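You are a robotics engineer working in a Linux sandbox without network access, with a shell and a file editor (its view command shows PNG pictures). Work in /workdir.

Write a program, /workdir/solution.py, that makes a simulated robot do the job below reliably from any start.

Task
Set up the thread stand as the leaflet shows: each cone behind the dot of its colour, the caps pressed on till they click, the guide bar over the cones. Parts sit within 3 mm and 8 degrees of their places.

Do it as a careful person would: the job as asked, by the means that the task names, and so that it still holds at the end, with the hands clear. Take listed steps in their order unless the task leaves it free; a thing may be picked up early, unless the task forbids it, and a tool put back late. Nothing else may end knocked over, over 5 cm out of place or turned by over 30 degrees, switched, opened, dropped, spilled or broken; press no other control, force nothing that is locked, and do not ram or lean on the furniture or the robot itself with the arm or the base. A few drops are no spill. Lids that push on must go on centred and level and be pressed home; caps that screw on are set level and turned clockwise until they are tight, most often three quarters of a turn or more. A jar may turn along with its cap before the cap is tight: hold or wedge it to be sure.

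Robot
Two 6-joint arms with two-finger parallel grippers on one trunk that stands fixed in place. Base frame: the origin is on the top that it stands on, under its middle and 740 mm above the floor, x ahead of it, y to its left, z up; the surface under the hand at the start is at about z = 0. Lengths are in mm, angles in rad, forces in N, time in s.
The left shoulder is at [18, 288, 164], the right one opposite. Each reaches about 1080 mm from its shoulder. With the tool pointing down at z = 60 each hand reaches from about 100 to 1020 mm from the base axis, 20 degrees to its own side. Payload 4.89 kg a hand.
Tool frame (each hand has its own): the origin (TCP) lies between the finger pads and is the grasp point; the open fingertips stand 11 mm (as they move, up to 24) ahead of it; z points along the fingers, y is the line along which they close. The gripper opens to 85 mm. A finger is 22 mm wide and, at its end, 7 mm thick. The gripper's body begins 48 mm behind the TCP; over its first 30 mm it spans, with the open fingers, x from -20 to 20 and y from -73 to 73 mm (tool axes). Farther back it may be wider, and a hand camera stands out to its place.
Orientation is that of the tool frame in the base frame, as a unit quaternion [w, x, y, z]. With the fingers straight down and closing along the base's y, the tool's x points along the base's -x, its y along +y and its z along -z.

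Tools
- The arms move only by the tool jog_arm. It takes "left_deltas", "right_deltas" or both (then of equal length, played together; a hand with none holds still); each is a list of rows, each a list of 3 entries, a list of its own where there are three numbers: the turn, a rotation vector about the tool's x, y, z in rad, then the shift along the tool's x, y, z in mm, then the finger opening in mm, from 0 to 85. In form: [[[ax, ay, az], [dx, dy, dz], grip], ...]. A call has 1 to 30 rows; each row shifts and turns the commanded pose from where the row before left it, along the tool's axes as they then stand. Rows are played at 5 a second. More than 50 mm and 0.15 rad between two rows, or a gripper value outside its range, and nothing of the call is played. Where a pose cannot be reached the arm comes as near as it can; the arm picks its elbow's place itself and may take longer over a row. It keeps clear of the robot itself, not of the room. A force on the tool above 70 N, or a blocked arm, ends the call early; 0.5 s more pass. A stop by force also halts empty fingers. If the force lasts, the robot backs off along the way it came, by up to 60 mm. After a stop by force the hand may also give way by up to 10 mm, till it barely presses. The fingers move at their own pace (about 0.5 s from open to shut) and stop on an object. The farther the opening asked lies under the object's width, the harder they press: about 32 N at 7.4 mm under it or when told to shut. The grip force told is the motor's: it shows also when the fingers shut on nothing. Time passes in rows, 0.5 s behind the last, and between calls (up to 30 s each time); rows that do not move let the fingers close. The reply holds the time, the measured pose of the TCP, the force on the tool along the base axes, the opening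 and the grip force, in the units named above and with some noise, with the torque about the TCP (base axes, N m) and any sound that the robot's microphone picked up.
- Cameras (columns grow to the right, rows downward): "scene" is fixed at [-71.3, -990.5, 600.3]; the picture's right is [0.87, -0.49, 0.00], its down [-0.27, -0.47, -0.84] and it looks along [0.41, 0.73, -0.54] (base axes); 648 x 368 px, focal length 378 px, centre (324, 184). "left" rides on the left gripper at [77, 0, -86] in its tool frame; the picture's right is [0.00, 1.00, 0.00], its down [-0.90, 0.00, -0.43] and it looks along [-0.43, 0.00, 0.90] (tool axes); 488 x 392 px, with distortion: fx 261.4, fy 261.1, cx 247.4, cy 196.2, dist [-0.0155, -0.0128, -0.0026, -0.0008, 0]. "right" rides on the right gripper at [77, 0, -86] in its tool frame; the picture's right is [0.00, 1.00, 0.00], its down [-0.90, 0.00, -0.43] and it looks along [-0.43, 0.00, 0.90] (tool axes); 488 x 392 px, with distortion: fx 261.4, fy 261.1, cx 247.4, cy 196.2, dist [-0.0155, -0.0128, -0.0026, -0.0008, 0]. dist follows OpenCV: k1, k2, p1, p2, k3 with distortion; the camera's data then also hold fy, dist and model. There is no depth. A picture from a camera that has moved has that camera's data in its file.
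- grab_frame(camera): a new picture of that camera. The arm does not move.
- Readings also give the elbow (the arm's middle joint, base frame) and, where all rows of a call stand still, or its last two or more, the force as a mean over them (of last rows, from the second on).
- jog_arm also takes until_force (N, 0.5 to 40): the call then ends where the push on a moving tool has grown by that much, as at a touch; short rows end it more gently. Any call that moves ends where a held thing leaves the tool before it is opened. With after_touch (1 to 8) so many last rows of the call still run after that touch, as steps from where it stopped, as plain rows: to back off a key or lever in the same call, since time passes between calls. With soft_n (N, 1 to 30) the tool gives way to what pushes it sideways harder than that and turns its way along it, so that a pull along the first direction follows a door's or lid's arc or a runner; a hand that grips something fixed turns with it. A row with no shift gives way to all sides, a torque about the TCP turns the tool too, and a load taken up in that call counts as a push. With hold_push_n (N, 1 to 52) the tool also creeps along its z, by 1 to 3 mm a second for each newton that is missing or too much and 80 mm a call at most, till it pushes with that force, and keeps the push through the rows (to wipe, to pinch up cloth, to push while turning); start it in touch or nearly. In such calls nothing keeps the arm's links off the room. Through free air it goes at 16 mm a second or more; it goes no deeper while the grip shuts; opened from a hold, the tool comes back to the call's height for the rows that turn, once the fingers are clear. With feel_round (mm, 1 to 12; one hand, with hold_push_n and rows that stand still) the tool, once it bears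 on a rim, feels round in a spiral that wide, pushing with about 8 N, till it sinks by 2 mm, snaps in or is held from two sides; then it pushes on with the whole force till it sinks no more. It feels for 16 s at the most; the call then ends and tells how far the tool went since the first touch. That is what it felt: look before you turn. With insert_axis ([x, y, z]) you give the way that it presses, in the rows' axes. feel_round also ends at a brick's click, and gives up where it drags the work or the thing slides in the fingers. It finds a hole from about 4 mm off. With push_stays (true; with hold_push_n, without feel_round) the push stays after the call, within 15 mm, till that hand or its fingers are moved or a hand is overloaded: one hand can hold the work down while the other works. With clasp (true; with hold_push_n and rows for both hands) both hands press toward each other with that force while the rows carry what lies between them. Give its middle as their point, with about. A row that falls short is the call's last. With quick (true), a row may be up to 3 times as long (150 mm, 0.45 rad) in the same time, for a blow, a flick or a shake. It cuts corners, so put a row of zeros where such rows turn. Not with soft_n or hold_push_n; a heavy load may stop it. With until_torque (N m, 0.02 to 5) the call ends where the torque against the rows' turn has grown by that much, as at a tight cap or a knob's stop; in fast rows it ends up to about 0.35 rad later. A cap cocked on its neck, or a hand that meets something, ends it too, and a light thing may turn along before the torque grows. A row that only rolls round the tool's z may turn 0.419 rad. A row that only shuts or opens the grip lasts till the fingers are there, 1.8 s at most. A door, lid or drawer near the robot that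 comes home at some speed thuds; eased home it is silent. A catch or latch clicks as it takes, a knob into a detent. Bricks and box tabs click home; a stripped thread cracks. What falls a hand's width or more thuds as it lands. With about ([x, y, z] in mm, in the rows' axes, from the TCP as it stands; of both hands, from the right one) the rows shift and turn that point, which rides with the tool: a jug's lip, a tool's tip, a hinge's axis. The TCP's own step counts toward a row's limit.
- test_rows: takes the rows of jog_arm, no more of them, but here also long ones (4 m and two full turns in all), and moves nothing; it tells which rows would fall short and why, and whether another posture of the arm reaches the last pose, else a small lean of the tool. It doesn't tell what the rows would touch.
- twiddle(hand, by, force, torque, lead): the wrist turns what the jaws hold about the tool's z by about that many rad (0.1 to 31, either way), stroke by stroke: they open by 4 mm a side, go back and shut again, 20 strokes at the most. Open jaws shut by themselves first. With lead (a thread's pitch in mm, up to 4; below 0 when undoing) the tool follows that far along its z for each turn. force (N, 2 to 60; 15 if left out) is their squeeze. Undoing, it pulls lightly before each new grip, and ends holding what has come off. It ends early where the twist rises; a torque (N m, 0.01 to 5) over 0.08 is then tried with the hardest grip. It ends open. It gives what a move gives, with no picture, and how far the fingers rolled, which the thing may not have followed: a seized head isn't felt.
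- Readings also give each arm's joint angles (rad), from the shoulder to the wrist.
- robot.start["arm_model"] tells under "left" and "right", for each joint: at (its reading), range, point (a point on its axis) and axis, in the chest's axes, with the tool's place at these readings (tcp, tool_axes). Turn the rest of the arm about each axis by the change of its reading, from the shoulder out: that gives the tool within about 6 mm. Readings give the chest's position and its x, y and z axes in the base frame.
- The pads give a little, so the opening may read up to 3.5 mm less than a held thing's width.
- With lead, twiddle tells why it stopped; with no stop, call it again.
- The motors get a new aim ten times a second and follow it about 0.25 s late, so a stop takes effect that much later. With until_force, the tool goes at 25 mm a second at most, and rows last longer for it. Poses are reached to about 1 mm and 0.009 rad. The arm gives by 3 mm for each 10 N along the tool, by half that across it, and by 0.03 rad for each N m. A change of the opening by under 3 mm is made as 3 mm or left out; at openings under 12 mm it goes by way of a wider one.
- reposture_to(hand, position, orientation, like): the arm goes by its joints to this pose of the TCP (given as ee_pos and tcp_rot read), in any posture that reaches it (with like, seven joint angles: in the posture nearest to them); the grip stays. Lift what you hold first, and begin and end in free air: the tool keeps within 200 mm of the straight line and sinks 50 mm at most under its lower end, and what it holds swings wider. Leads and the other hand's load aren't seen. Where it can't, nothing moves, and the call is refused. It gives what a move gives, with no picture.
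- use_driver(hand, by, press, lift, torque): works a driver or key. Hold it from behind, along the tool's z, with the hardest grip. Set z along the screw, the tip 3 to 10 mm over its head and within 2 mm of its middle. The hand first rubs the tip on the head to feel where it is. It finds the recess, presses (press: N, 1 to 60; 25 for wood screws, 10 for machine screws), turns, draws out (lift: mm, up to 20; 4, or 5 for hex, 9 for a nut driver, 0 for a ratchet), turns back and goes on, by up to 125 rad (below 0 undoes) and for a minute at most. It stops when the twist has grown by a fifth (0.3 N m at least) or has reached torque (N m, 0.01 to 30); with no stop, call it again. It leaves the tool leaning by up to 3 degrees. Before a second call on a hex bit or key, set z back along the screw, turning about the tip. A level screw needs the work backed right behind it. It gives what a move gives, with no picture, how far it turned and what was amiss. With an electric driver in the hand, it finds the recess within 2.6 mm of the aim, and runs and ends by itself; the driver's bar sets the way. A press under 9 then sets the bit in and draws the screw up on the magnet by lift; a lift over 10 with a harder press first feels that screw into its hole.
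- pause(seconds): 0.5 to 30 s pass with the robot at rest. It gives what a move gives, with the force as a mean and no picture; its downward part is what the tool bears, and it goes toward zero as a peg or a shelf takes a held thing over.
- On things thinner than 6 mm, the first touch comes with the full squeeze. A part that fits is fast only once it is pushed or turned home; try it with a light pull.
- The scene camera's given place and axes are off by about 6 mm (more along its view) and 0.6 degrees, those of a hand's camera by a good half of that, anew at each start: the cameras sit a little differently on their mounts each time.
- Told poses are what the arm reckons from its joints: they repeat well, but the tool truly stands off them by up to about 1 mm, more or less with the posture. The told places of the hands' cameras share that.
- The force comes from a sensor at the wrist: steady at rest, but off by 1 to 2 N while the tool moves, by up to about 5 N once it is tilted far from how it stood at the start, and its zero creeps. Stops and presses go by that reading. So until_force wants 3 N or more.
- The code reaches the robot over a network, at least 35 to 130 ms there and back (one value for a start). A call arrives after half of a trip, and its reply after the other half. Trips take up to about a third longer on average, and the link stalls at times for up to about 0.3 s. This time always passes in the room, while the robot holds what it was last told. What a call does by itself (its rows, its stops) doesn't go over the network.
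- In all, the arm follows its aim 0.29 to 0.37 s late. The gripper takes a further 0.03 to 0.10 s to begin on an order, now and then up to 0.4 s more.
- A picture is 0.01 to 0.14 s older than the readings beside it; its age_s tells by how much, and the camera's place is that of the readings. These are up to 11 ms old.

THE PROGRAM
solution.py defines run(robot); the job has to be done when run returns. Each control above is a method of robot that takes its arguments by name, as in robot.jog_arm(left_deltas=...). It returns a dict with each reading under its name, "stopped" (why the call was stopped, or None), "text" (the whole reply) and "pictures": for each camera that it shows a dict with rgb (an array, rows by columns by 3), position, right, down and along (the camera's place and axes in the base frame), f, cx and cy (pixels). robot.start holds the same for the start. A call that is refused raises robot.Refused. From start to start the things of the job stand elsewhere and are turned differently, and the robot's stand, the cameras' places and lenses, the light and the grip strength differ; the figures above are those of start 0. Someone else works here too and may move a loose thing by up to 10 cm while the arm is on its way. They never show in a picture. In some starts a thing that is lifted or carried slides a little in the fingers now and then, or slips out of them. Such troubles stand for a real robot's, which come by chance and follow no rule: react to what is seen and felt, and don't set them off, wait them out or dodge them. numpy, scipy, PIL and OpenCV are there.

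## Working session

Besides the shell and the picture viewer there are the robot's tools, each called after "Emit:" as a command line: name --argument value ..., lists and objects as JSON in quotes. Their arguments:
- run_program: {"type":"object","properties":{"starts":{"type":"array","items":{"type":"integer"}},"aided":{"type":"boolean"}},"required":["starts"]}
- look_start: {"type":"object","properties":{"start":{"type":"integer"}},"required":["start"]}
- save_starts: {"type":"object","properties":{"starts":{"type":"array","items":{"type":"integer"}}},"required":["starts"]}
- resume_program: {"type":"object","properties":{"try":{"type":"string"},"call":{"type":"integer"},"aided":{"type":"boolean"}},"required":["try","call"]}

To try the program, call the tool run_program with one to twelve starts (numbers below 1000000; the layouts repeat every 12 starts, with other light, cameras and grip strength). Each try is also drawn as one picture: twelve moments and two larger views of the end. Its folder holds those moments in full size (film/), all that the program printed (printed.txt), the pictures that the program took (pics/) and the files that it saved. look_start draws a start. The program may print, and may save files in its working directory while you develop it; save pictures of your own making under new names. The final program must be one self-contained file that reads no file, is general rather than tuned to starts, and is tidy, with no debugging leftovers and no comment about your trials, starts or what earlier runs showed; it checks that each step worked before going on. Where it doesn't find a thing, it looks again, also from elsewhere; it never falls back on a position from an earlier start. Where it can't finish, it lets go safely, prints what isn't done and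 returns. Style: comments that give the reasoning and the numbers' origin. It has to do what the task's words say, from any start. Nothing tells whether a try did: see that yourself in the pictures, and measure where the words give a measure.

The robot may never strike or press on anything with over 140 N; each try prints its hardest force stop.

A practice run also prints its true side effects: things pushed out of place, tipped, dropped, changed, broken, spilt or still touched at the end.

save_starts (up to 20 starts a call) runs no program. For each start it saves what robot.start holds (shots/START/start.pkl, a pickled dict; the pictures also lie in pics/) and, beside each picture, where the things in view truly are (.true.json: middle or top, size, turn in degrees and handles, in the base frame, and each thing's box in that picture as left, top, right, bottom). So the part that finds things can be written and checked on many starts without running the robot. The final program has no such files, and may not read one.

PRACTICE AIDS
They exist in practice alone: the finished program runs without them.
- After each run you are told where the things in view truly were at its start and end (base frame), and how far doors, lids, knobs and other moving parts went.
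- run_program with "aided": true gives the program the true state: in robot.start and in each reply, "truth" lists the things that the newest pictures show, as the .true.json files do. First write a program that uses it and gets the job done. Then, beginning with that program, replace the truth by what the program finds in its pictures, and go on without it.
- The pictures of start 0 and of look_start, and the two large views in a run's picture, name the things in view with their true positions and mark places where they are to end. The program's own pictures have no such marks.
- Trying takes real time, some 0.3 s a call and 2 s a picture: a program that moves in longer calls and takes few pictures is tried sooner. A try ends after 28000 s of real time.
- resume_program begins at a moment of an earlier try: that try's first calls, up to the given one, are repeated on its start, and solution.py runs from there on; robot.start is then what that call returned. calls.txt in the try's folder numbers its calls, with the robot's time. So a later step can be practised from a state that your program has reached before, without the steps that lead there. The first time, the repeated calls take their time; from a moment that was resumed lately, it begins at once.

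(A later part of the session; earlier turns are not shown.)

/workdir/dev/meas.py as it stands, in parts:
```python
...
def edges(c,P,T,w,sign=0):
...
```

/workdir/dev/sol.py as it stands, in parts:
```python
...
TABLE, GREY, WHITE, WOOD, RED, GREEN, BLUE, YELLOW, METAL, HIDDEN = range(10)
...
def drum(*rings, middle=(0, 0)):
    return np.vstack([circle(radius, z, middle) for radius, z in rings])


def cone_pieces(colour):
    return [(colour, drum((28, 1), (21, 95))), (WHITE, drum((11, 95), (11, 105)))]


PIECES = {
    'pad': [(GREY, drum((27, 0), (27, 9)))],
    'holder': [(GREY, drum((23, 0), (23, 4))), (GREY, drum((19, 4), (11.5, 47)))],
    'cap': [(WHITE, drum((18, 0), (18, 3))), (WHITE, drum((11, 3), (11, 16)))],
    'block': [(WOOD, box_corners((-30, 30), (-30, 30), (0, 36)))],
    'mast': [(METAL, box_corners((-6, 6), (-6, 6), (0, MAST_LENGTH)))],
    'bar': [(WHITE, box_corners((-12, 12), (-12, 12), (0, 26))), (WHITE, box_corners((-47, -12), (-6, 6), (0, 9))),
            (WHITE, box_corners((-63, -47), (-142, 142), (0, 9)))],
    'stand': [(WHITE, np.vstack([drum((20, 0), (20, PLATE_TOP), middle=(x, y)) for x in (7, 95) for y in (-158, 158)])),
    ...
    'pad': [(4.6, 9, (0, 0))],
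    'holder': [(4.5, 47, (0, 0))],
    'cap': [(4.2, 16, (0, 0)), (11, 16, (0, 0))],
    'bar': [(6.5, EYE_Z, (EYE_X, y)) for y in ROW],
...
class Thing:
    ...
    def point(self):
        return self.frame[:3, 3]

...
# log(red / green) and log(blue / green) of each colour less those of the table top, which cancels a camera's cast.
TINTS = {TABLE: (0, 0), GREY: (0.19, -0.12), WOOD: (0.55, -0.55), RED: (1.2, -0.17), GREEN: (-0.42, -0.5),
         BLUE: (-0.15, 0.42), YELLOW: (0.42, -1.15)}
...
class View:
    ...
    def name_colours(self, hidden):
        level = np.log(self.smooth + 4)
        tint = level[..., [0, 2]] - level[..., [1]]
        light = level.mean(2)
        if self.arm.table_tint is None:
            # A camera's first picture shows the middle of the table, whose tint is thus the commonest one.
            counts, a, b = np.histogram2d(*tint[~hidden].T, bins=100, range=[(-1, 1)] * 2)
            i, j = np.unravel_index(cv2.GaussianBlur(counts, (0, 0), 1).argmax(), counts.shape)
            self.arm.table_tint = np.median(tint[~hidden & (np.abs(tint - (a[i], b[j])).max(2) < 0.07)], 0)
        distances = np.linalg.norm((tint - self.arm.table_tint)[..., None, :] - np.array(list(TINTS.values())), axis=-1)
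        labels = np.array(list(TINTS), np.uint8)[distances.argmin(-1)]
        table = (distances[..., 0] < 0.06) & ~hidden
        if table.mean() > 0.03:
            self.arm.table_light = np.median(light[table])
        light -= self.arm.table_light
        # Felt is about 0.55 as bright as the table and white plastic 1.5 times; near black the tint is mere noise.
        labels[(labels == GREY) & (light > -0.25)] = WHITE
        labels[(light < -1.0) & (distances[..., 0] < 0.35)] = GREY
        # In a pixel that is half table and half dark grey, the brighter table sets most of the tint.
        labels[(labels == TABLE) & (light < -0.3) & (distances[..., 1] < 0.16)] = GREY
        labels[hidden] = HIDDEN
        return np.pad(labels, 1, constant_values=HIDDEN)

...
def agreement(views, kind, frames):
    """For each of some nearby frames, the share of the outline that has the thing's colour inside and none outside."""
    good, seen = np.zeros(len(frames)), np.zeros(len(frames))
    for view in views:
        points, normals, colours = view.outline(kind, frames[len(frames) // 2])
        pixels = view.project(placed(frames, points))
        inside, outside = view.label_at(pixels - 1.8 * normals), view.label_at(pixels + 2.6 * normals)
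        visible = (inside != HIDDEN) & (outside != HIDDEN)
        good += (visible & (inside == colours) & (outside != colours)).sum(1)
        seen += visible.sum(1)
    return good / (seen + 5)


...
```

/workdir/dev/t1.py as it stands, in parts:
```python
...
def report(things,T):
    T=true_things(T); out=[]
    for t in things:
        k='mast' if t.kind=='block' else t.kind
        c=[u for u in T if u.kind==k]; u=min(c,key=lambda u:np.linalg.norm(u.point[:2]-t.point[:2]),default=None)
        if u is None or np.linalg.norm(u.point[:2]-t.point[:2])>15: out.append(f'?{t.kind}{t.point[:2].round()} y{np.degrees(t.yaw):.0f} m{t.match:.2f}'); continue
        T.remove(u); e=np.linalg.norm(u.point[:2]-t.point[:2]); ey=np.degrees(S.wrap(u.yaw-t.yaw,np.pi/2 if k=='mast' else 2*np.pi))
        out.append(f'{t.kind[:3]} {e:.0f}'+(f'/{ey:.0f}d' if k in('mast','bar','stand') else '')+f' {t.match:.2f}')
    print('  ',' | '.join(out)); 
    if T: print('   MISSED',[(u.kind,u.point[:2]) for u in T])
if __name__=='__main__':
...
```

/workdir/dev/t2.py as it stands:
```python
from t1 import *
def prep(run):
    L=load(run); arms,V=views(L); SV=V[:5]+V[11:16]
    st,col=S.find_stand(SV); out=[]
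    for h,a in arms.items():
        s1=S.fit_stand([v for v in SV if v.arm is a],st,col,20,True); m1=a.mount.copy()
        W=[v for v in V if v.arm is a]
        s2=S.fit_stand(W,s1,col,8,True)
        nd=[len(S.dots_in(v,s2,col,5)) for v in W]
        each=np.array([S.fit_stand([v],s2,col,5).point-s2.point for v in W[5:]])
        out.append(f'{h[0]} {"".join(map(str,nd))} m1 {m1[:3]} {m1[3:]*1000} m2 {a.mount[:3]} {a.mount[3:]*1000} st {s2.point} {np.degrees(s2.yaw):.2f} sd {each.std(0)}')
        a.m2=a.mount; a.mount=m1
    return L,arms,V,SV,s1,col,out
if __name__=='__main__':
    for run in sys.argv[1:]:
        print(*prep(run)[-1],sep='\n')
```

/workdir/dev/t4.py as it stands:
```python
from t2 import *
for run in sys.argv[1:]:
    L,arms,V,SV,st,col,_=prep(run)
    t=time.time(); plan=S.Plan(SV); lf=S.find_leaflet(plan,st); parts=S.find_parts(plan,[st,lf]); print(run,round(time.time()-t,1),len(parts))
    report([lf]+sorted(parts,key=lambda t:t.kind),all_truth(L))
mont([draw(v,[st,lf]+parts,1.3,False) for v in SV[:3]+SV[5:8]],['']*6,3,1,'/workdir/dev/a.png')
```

View /workdir/dev/a.png

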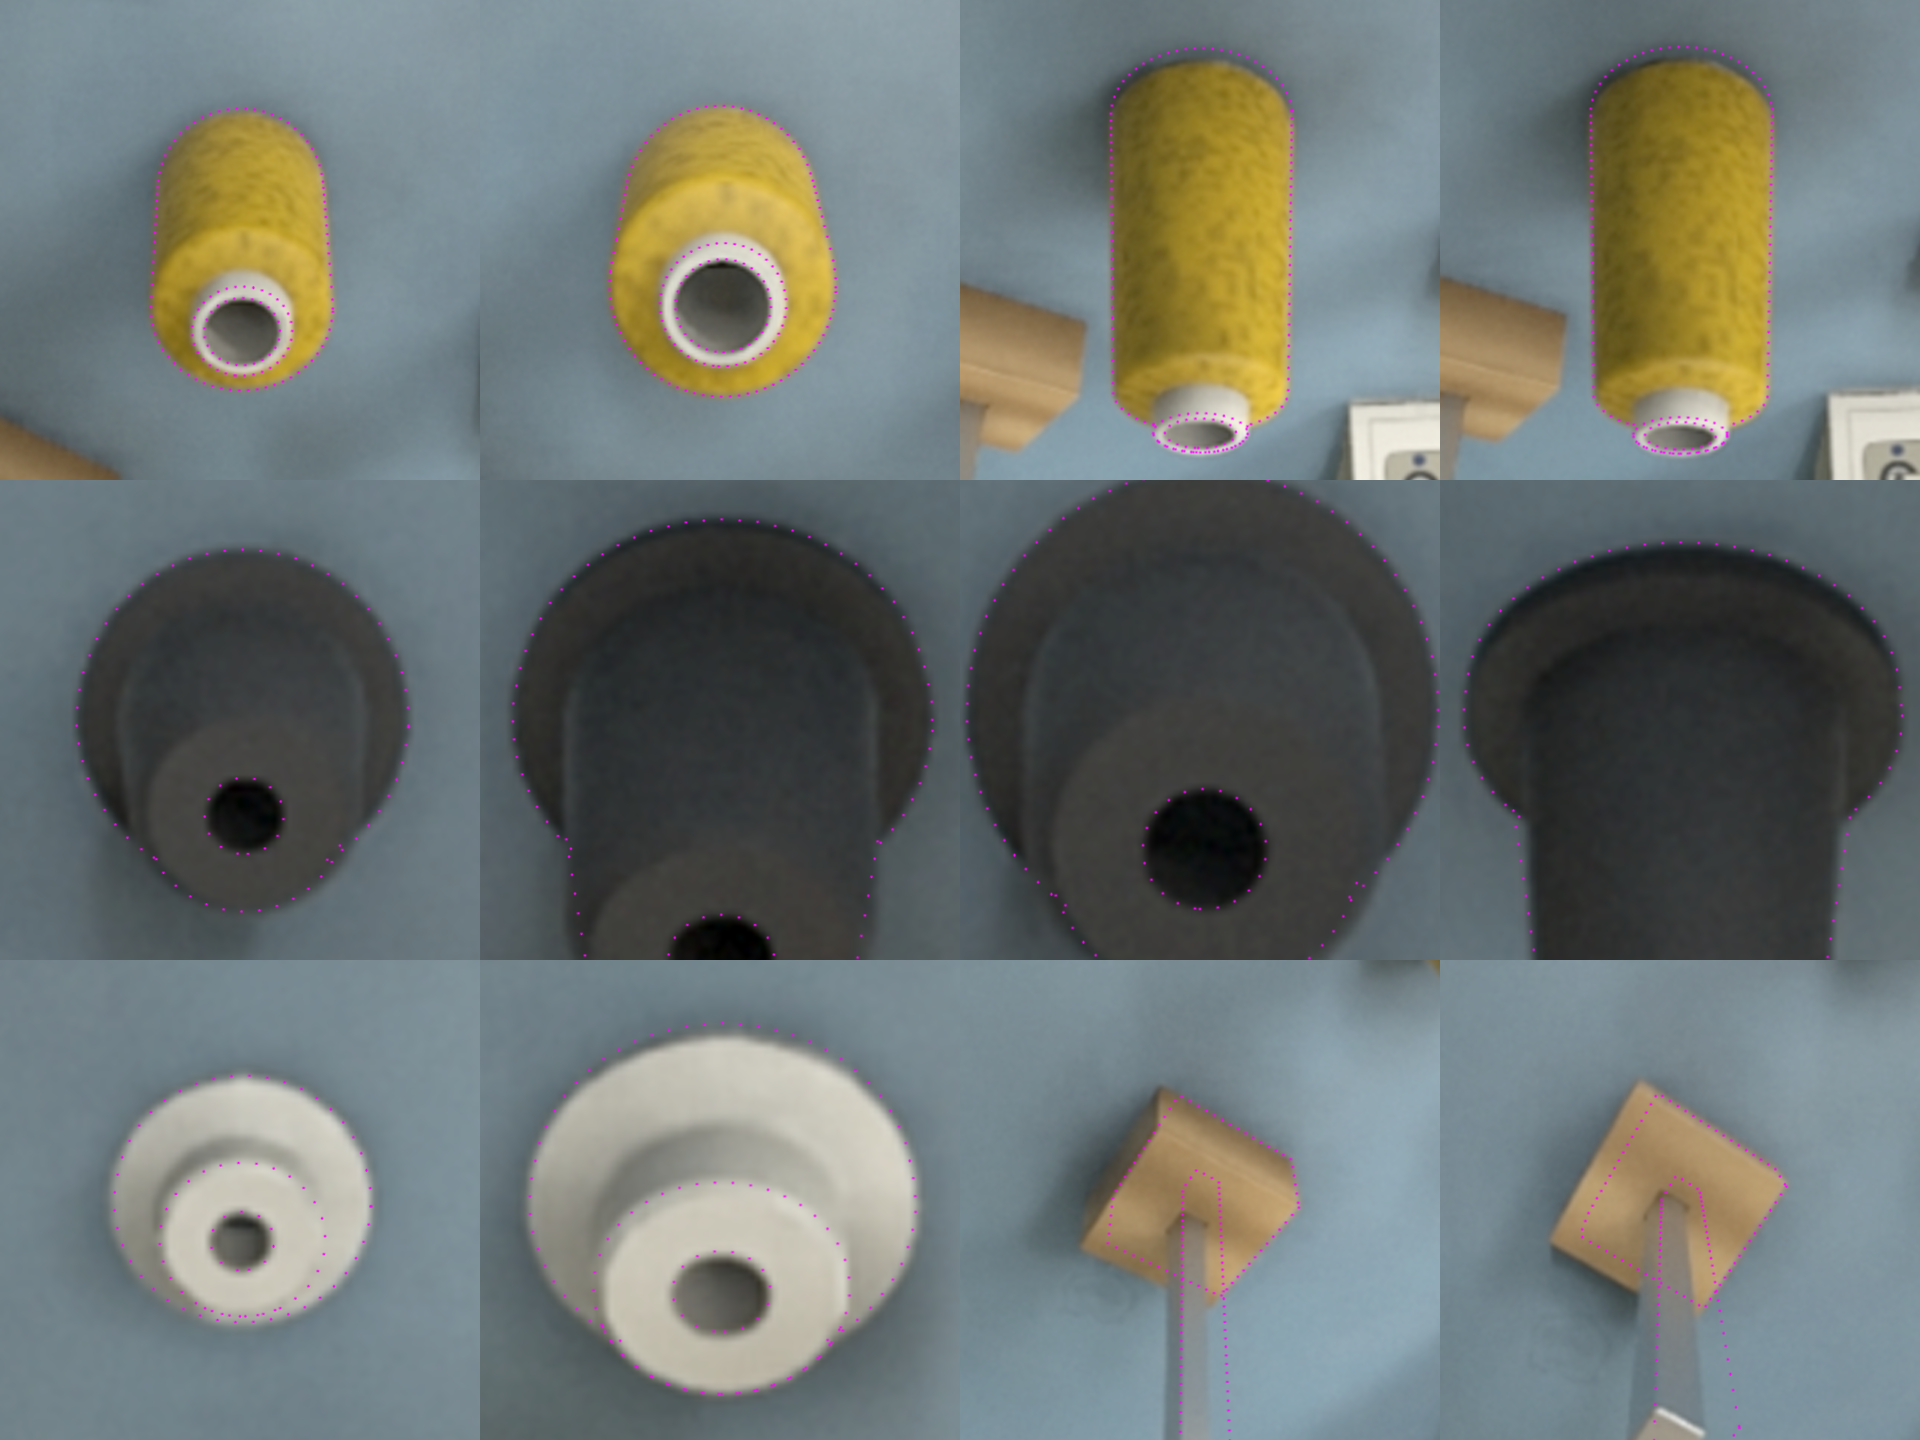

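```bash
cd /workdir; python3 - <<'E'
p='dev/src/05_things.py'; s=open(p).read()
s=s.replace("drum((28, 1), (21, 95))), (WHITE, drum((11, 95), (11, 105)))","drum((28, 7), (21, 93), (19.7, 95.5))), (WHITE, drum((11, 95.5), (11, 105)))")
s=s.replace("drum((19, 4), (11.5, 47))","drum((17.2, 4), (13.5, 42.5), (11.4, 47))")
s=s.replace("[(WHITE, drum((18, 0), (18, 3))), (WHITE, drum((11, 3), (11, 16)))]","[(WHITE, drum((18, 2), (18, 3))), (WHITE, drum((11, 3), (11, 15), (10.3, 16)))]")
s=s.replace("(-30, 30), (-30, 30), (0, 36)","(-34.3, 34.3), (-34.3, 34.3), (0, 36)")
s=s.replace("(-6, 6), (0, 9))","(-6, 6), (0, 10))").replace("(-142, 142), (0, 9))","(-142, 142), (0, 10))")
s=s.replace("'holder': [(4.5, 47","'holder': [(4.4, 47").replace("[(4.2, 16, (0, 0)), (11, 16, (0, 0))]","[(4.2, 16, (0, 0)), (10.3, 16, (0, 0))]")
open(p,'w').write(s)
p='dev/src/20_view.py'; s=open(p).read()
a=s.index("TINTS = {"); b=s.index("POST = ")
s=s[:a]+'''# Red and yellow have a paler entry too, for their blurred edges.
TINTS = np.array([(TABLE, 0, 0), (GREY, 0.19, -0.12), (WOOD, 0.55, -0.55), (GREEN, -0.42, -0.5), (BLUE, -0.15, 0.42),
                  (RED, 1.2, -0.17), (RED, 0.8, -0.12), (YELLOW, 0.42, -1.15), (YELLOW, 0.28, -0.75)], np.float32)
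'''+s[b:]
s=s.replace("np.array(list(TINTS.values()))","TINTS[:, 1:]").replace("np.array(list(TINTS), np.uint8)[distances.argmin(-1)]","TINTS[distances.argmin(-1), 0].astype(np.uint8)")
s=s.replace("visible = (inside != HIDDEN) & (outside != HIDDEN)","visible = (inside != HIDDEN) & (outside != HIDDEN) & (colours == PIECES[kind][0][0])")
open(p,'w').write(s)
p='dev/t1.py'; s=open(p).read()
s=s.replace("out.append(f'?{t.kind}{t.point[:2].round()} y{np.degrees(t.yaw):.0f} m{t.match:.2f}')","out.append(f'?{t.kind[:3]} {t.match:.2f}')").replace("if T: print","T=[u for u in T if u.kind!='stand']\n    if T: print")
open(p,'w').write(s)
E
cat dev/src/*.py > dev/sol.py; python3 dev/t4.py 012_start{24..35} | sed 's/| hol[^|]*//g; s/| ?cap[^|]*//g; s/| cap[^|]*//g; s/| pad[^|]*//g'
```

```text
012_start24 1.0 18
   ?lea 0.89 | bar 3/0d 0.90 | blo 2/-1d 0.68 | blu 1 0.85 | gre 2 0.87 | red 1 0.91 | yel 2 0.91
012_start25 1.5 18
   ?lea 0.88 | bar 0/-0d 0.92 | blo 3/-4d 0.66 | blu 1 0.86 | gre 1 0.88 | red 2 0.94 | yel 2 0.88
012_start26 1.5 18
   ?lea 0.86 | bar 4/-1d 0.87 | blo 3/2d 0.76 | blu 2 0.87 | gre 3 0.77 | red 3 0.94 | yel 1 0.96
012_start27 1.8 18
   ?lea 0.90 | bar 3/-0d 0.84 | blo 1/-2d 0.77 | blu 2 0.88 | gre 2 0.91 | red 2 0.94 | yel 2 0.92
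012_start28 1.3 18
   ?lea 0.80 | bar 1/0d 0.66 | blo 1/1d 0.75 | blu 5 0.76 | gre 4 0.73 | red 1 0.82 | yel 1 0.83
012_start29 1.6 18
   ?lea 0.94 | bar 3/0d 0.87 | blo 0/-1d 0.60 | blu 2 0.89 | gre 1 0.92 | red 1 0.93 | yel 3 0.89
012_start30 1.3 18
   ?lea 0.84 | bar 2/0d 0.91 | blo 1/-1d 0.78 | blu 1 0.84 | gre 0 0.90 | red 2 0.91 | yel 1 0.91
012_start31 1.2 18
   ?lea 0.81 | bar 2/0d 0.86 | blo 1/-2d 0.82 | blu 2 0.86 | gre 2 0.88 | red 0 0.92 | yel 1 0.85
012_start32 1.5 18
   ?lea 0.90 | bar 4/-0d 0.82 | blo 1/0d 0.80 | blu 5 0.82 | gre 4 0.77 | red 1 0.87 | yel 2 0.88
012_start33 1.7 18
   ?lea 0.89 | bar 4/-1d 0.85 | blo 5/0d 0.77 | blu 2 0.91 | gre 1 0.88 | red 3 0.92 | yel 3 0.91
012_start34 1.3 18
   ?lea 0.85 | bar 4/0d 0.90 | blo 2/0d 0.68 | blu 3 0.88 | gre 2 0.89 | red 2 0.90 | yel 1 0.87
012_start35 1.3 18
   ?lea 0.93 | bar 2/-1d 0.90 | blo 2/-1d 0.80 | blu 2 0.82 | gre 2 0.78 | red 1 0.90 | yel 1 0.85
```

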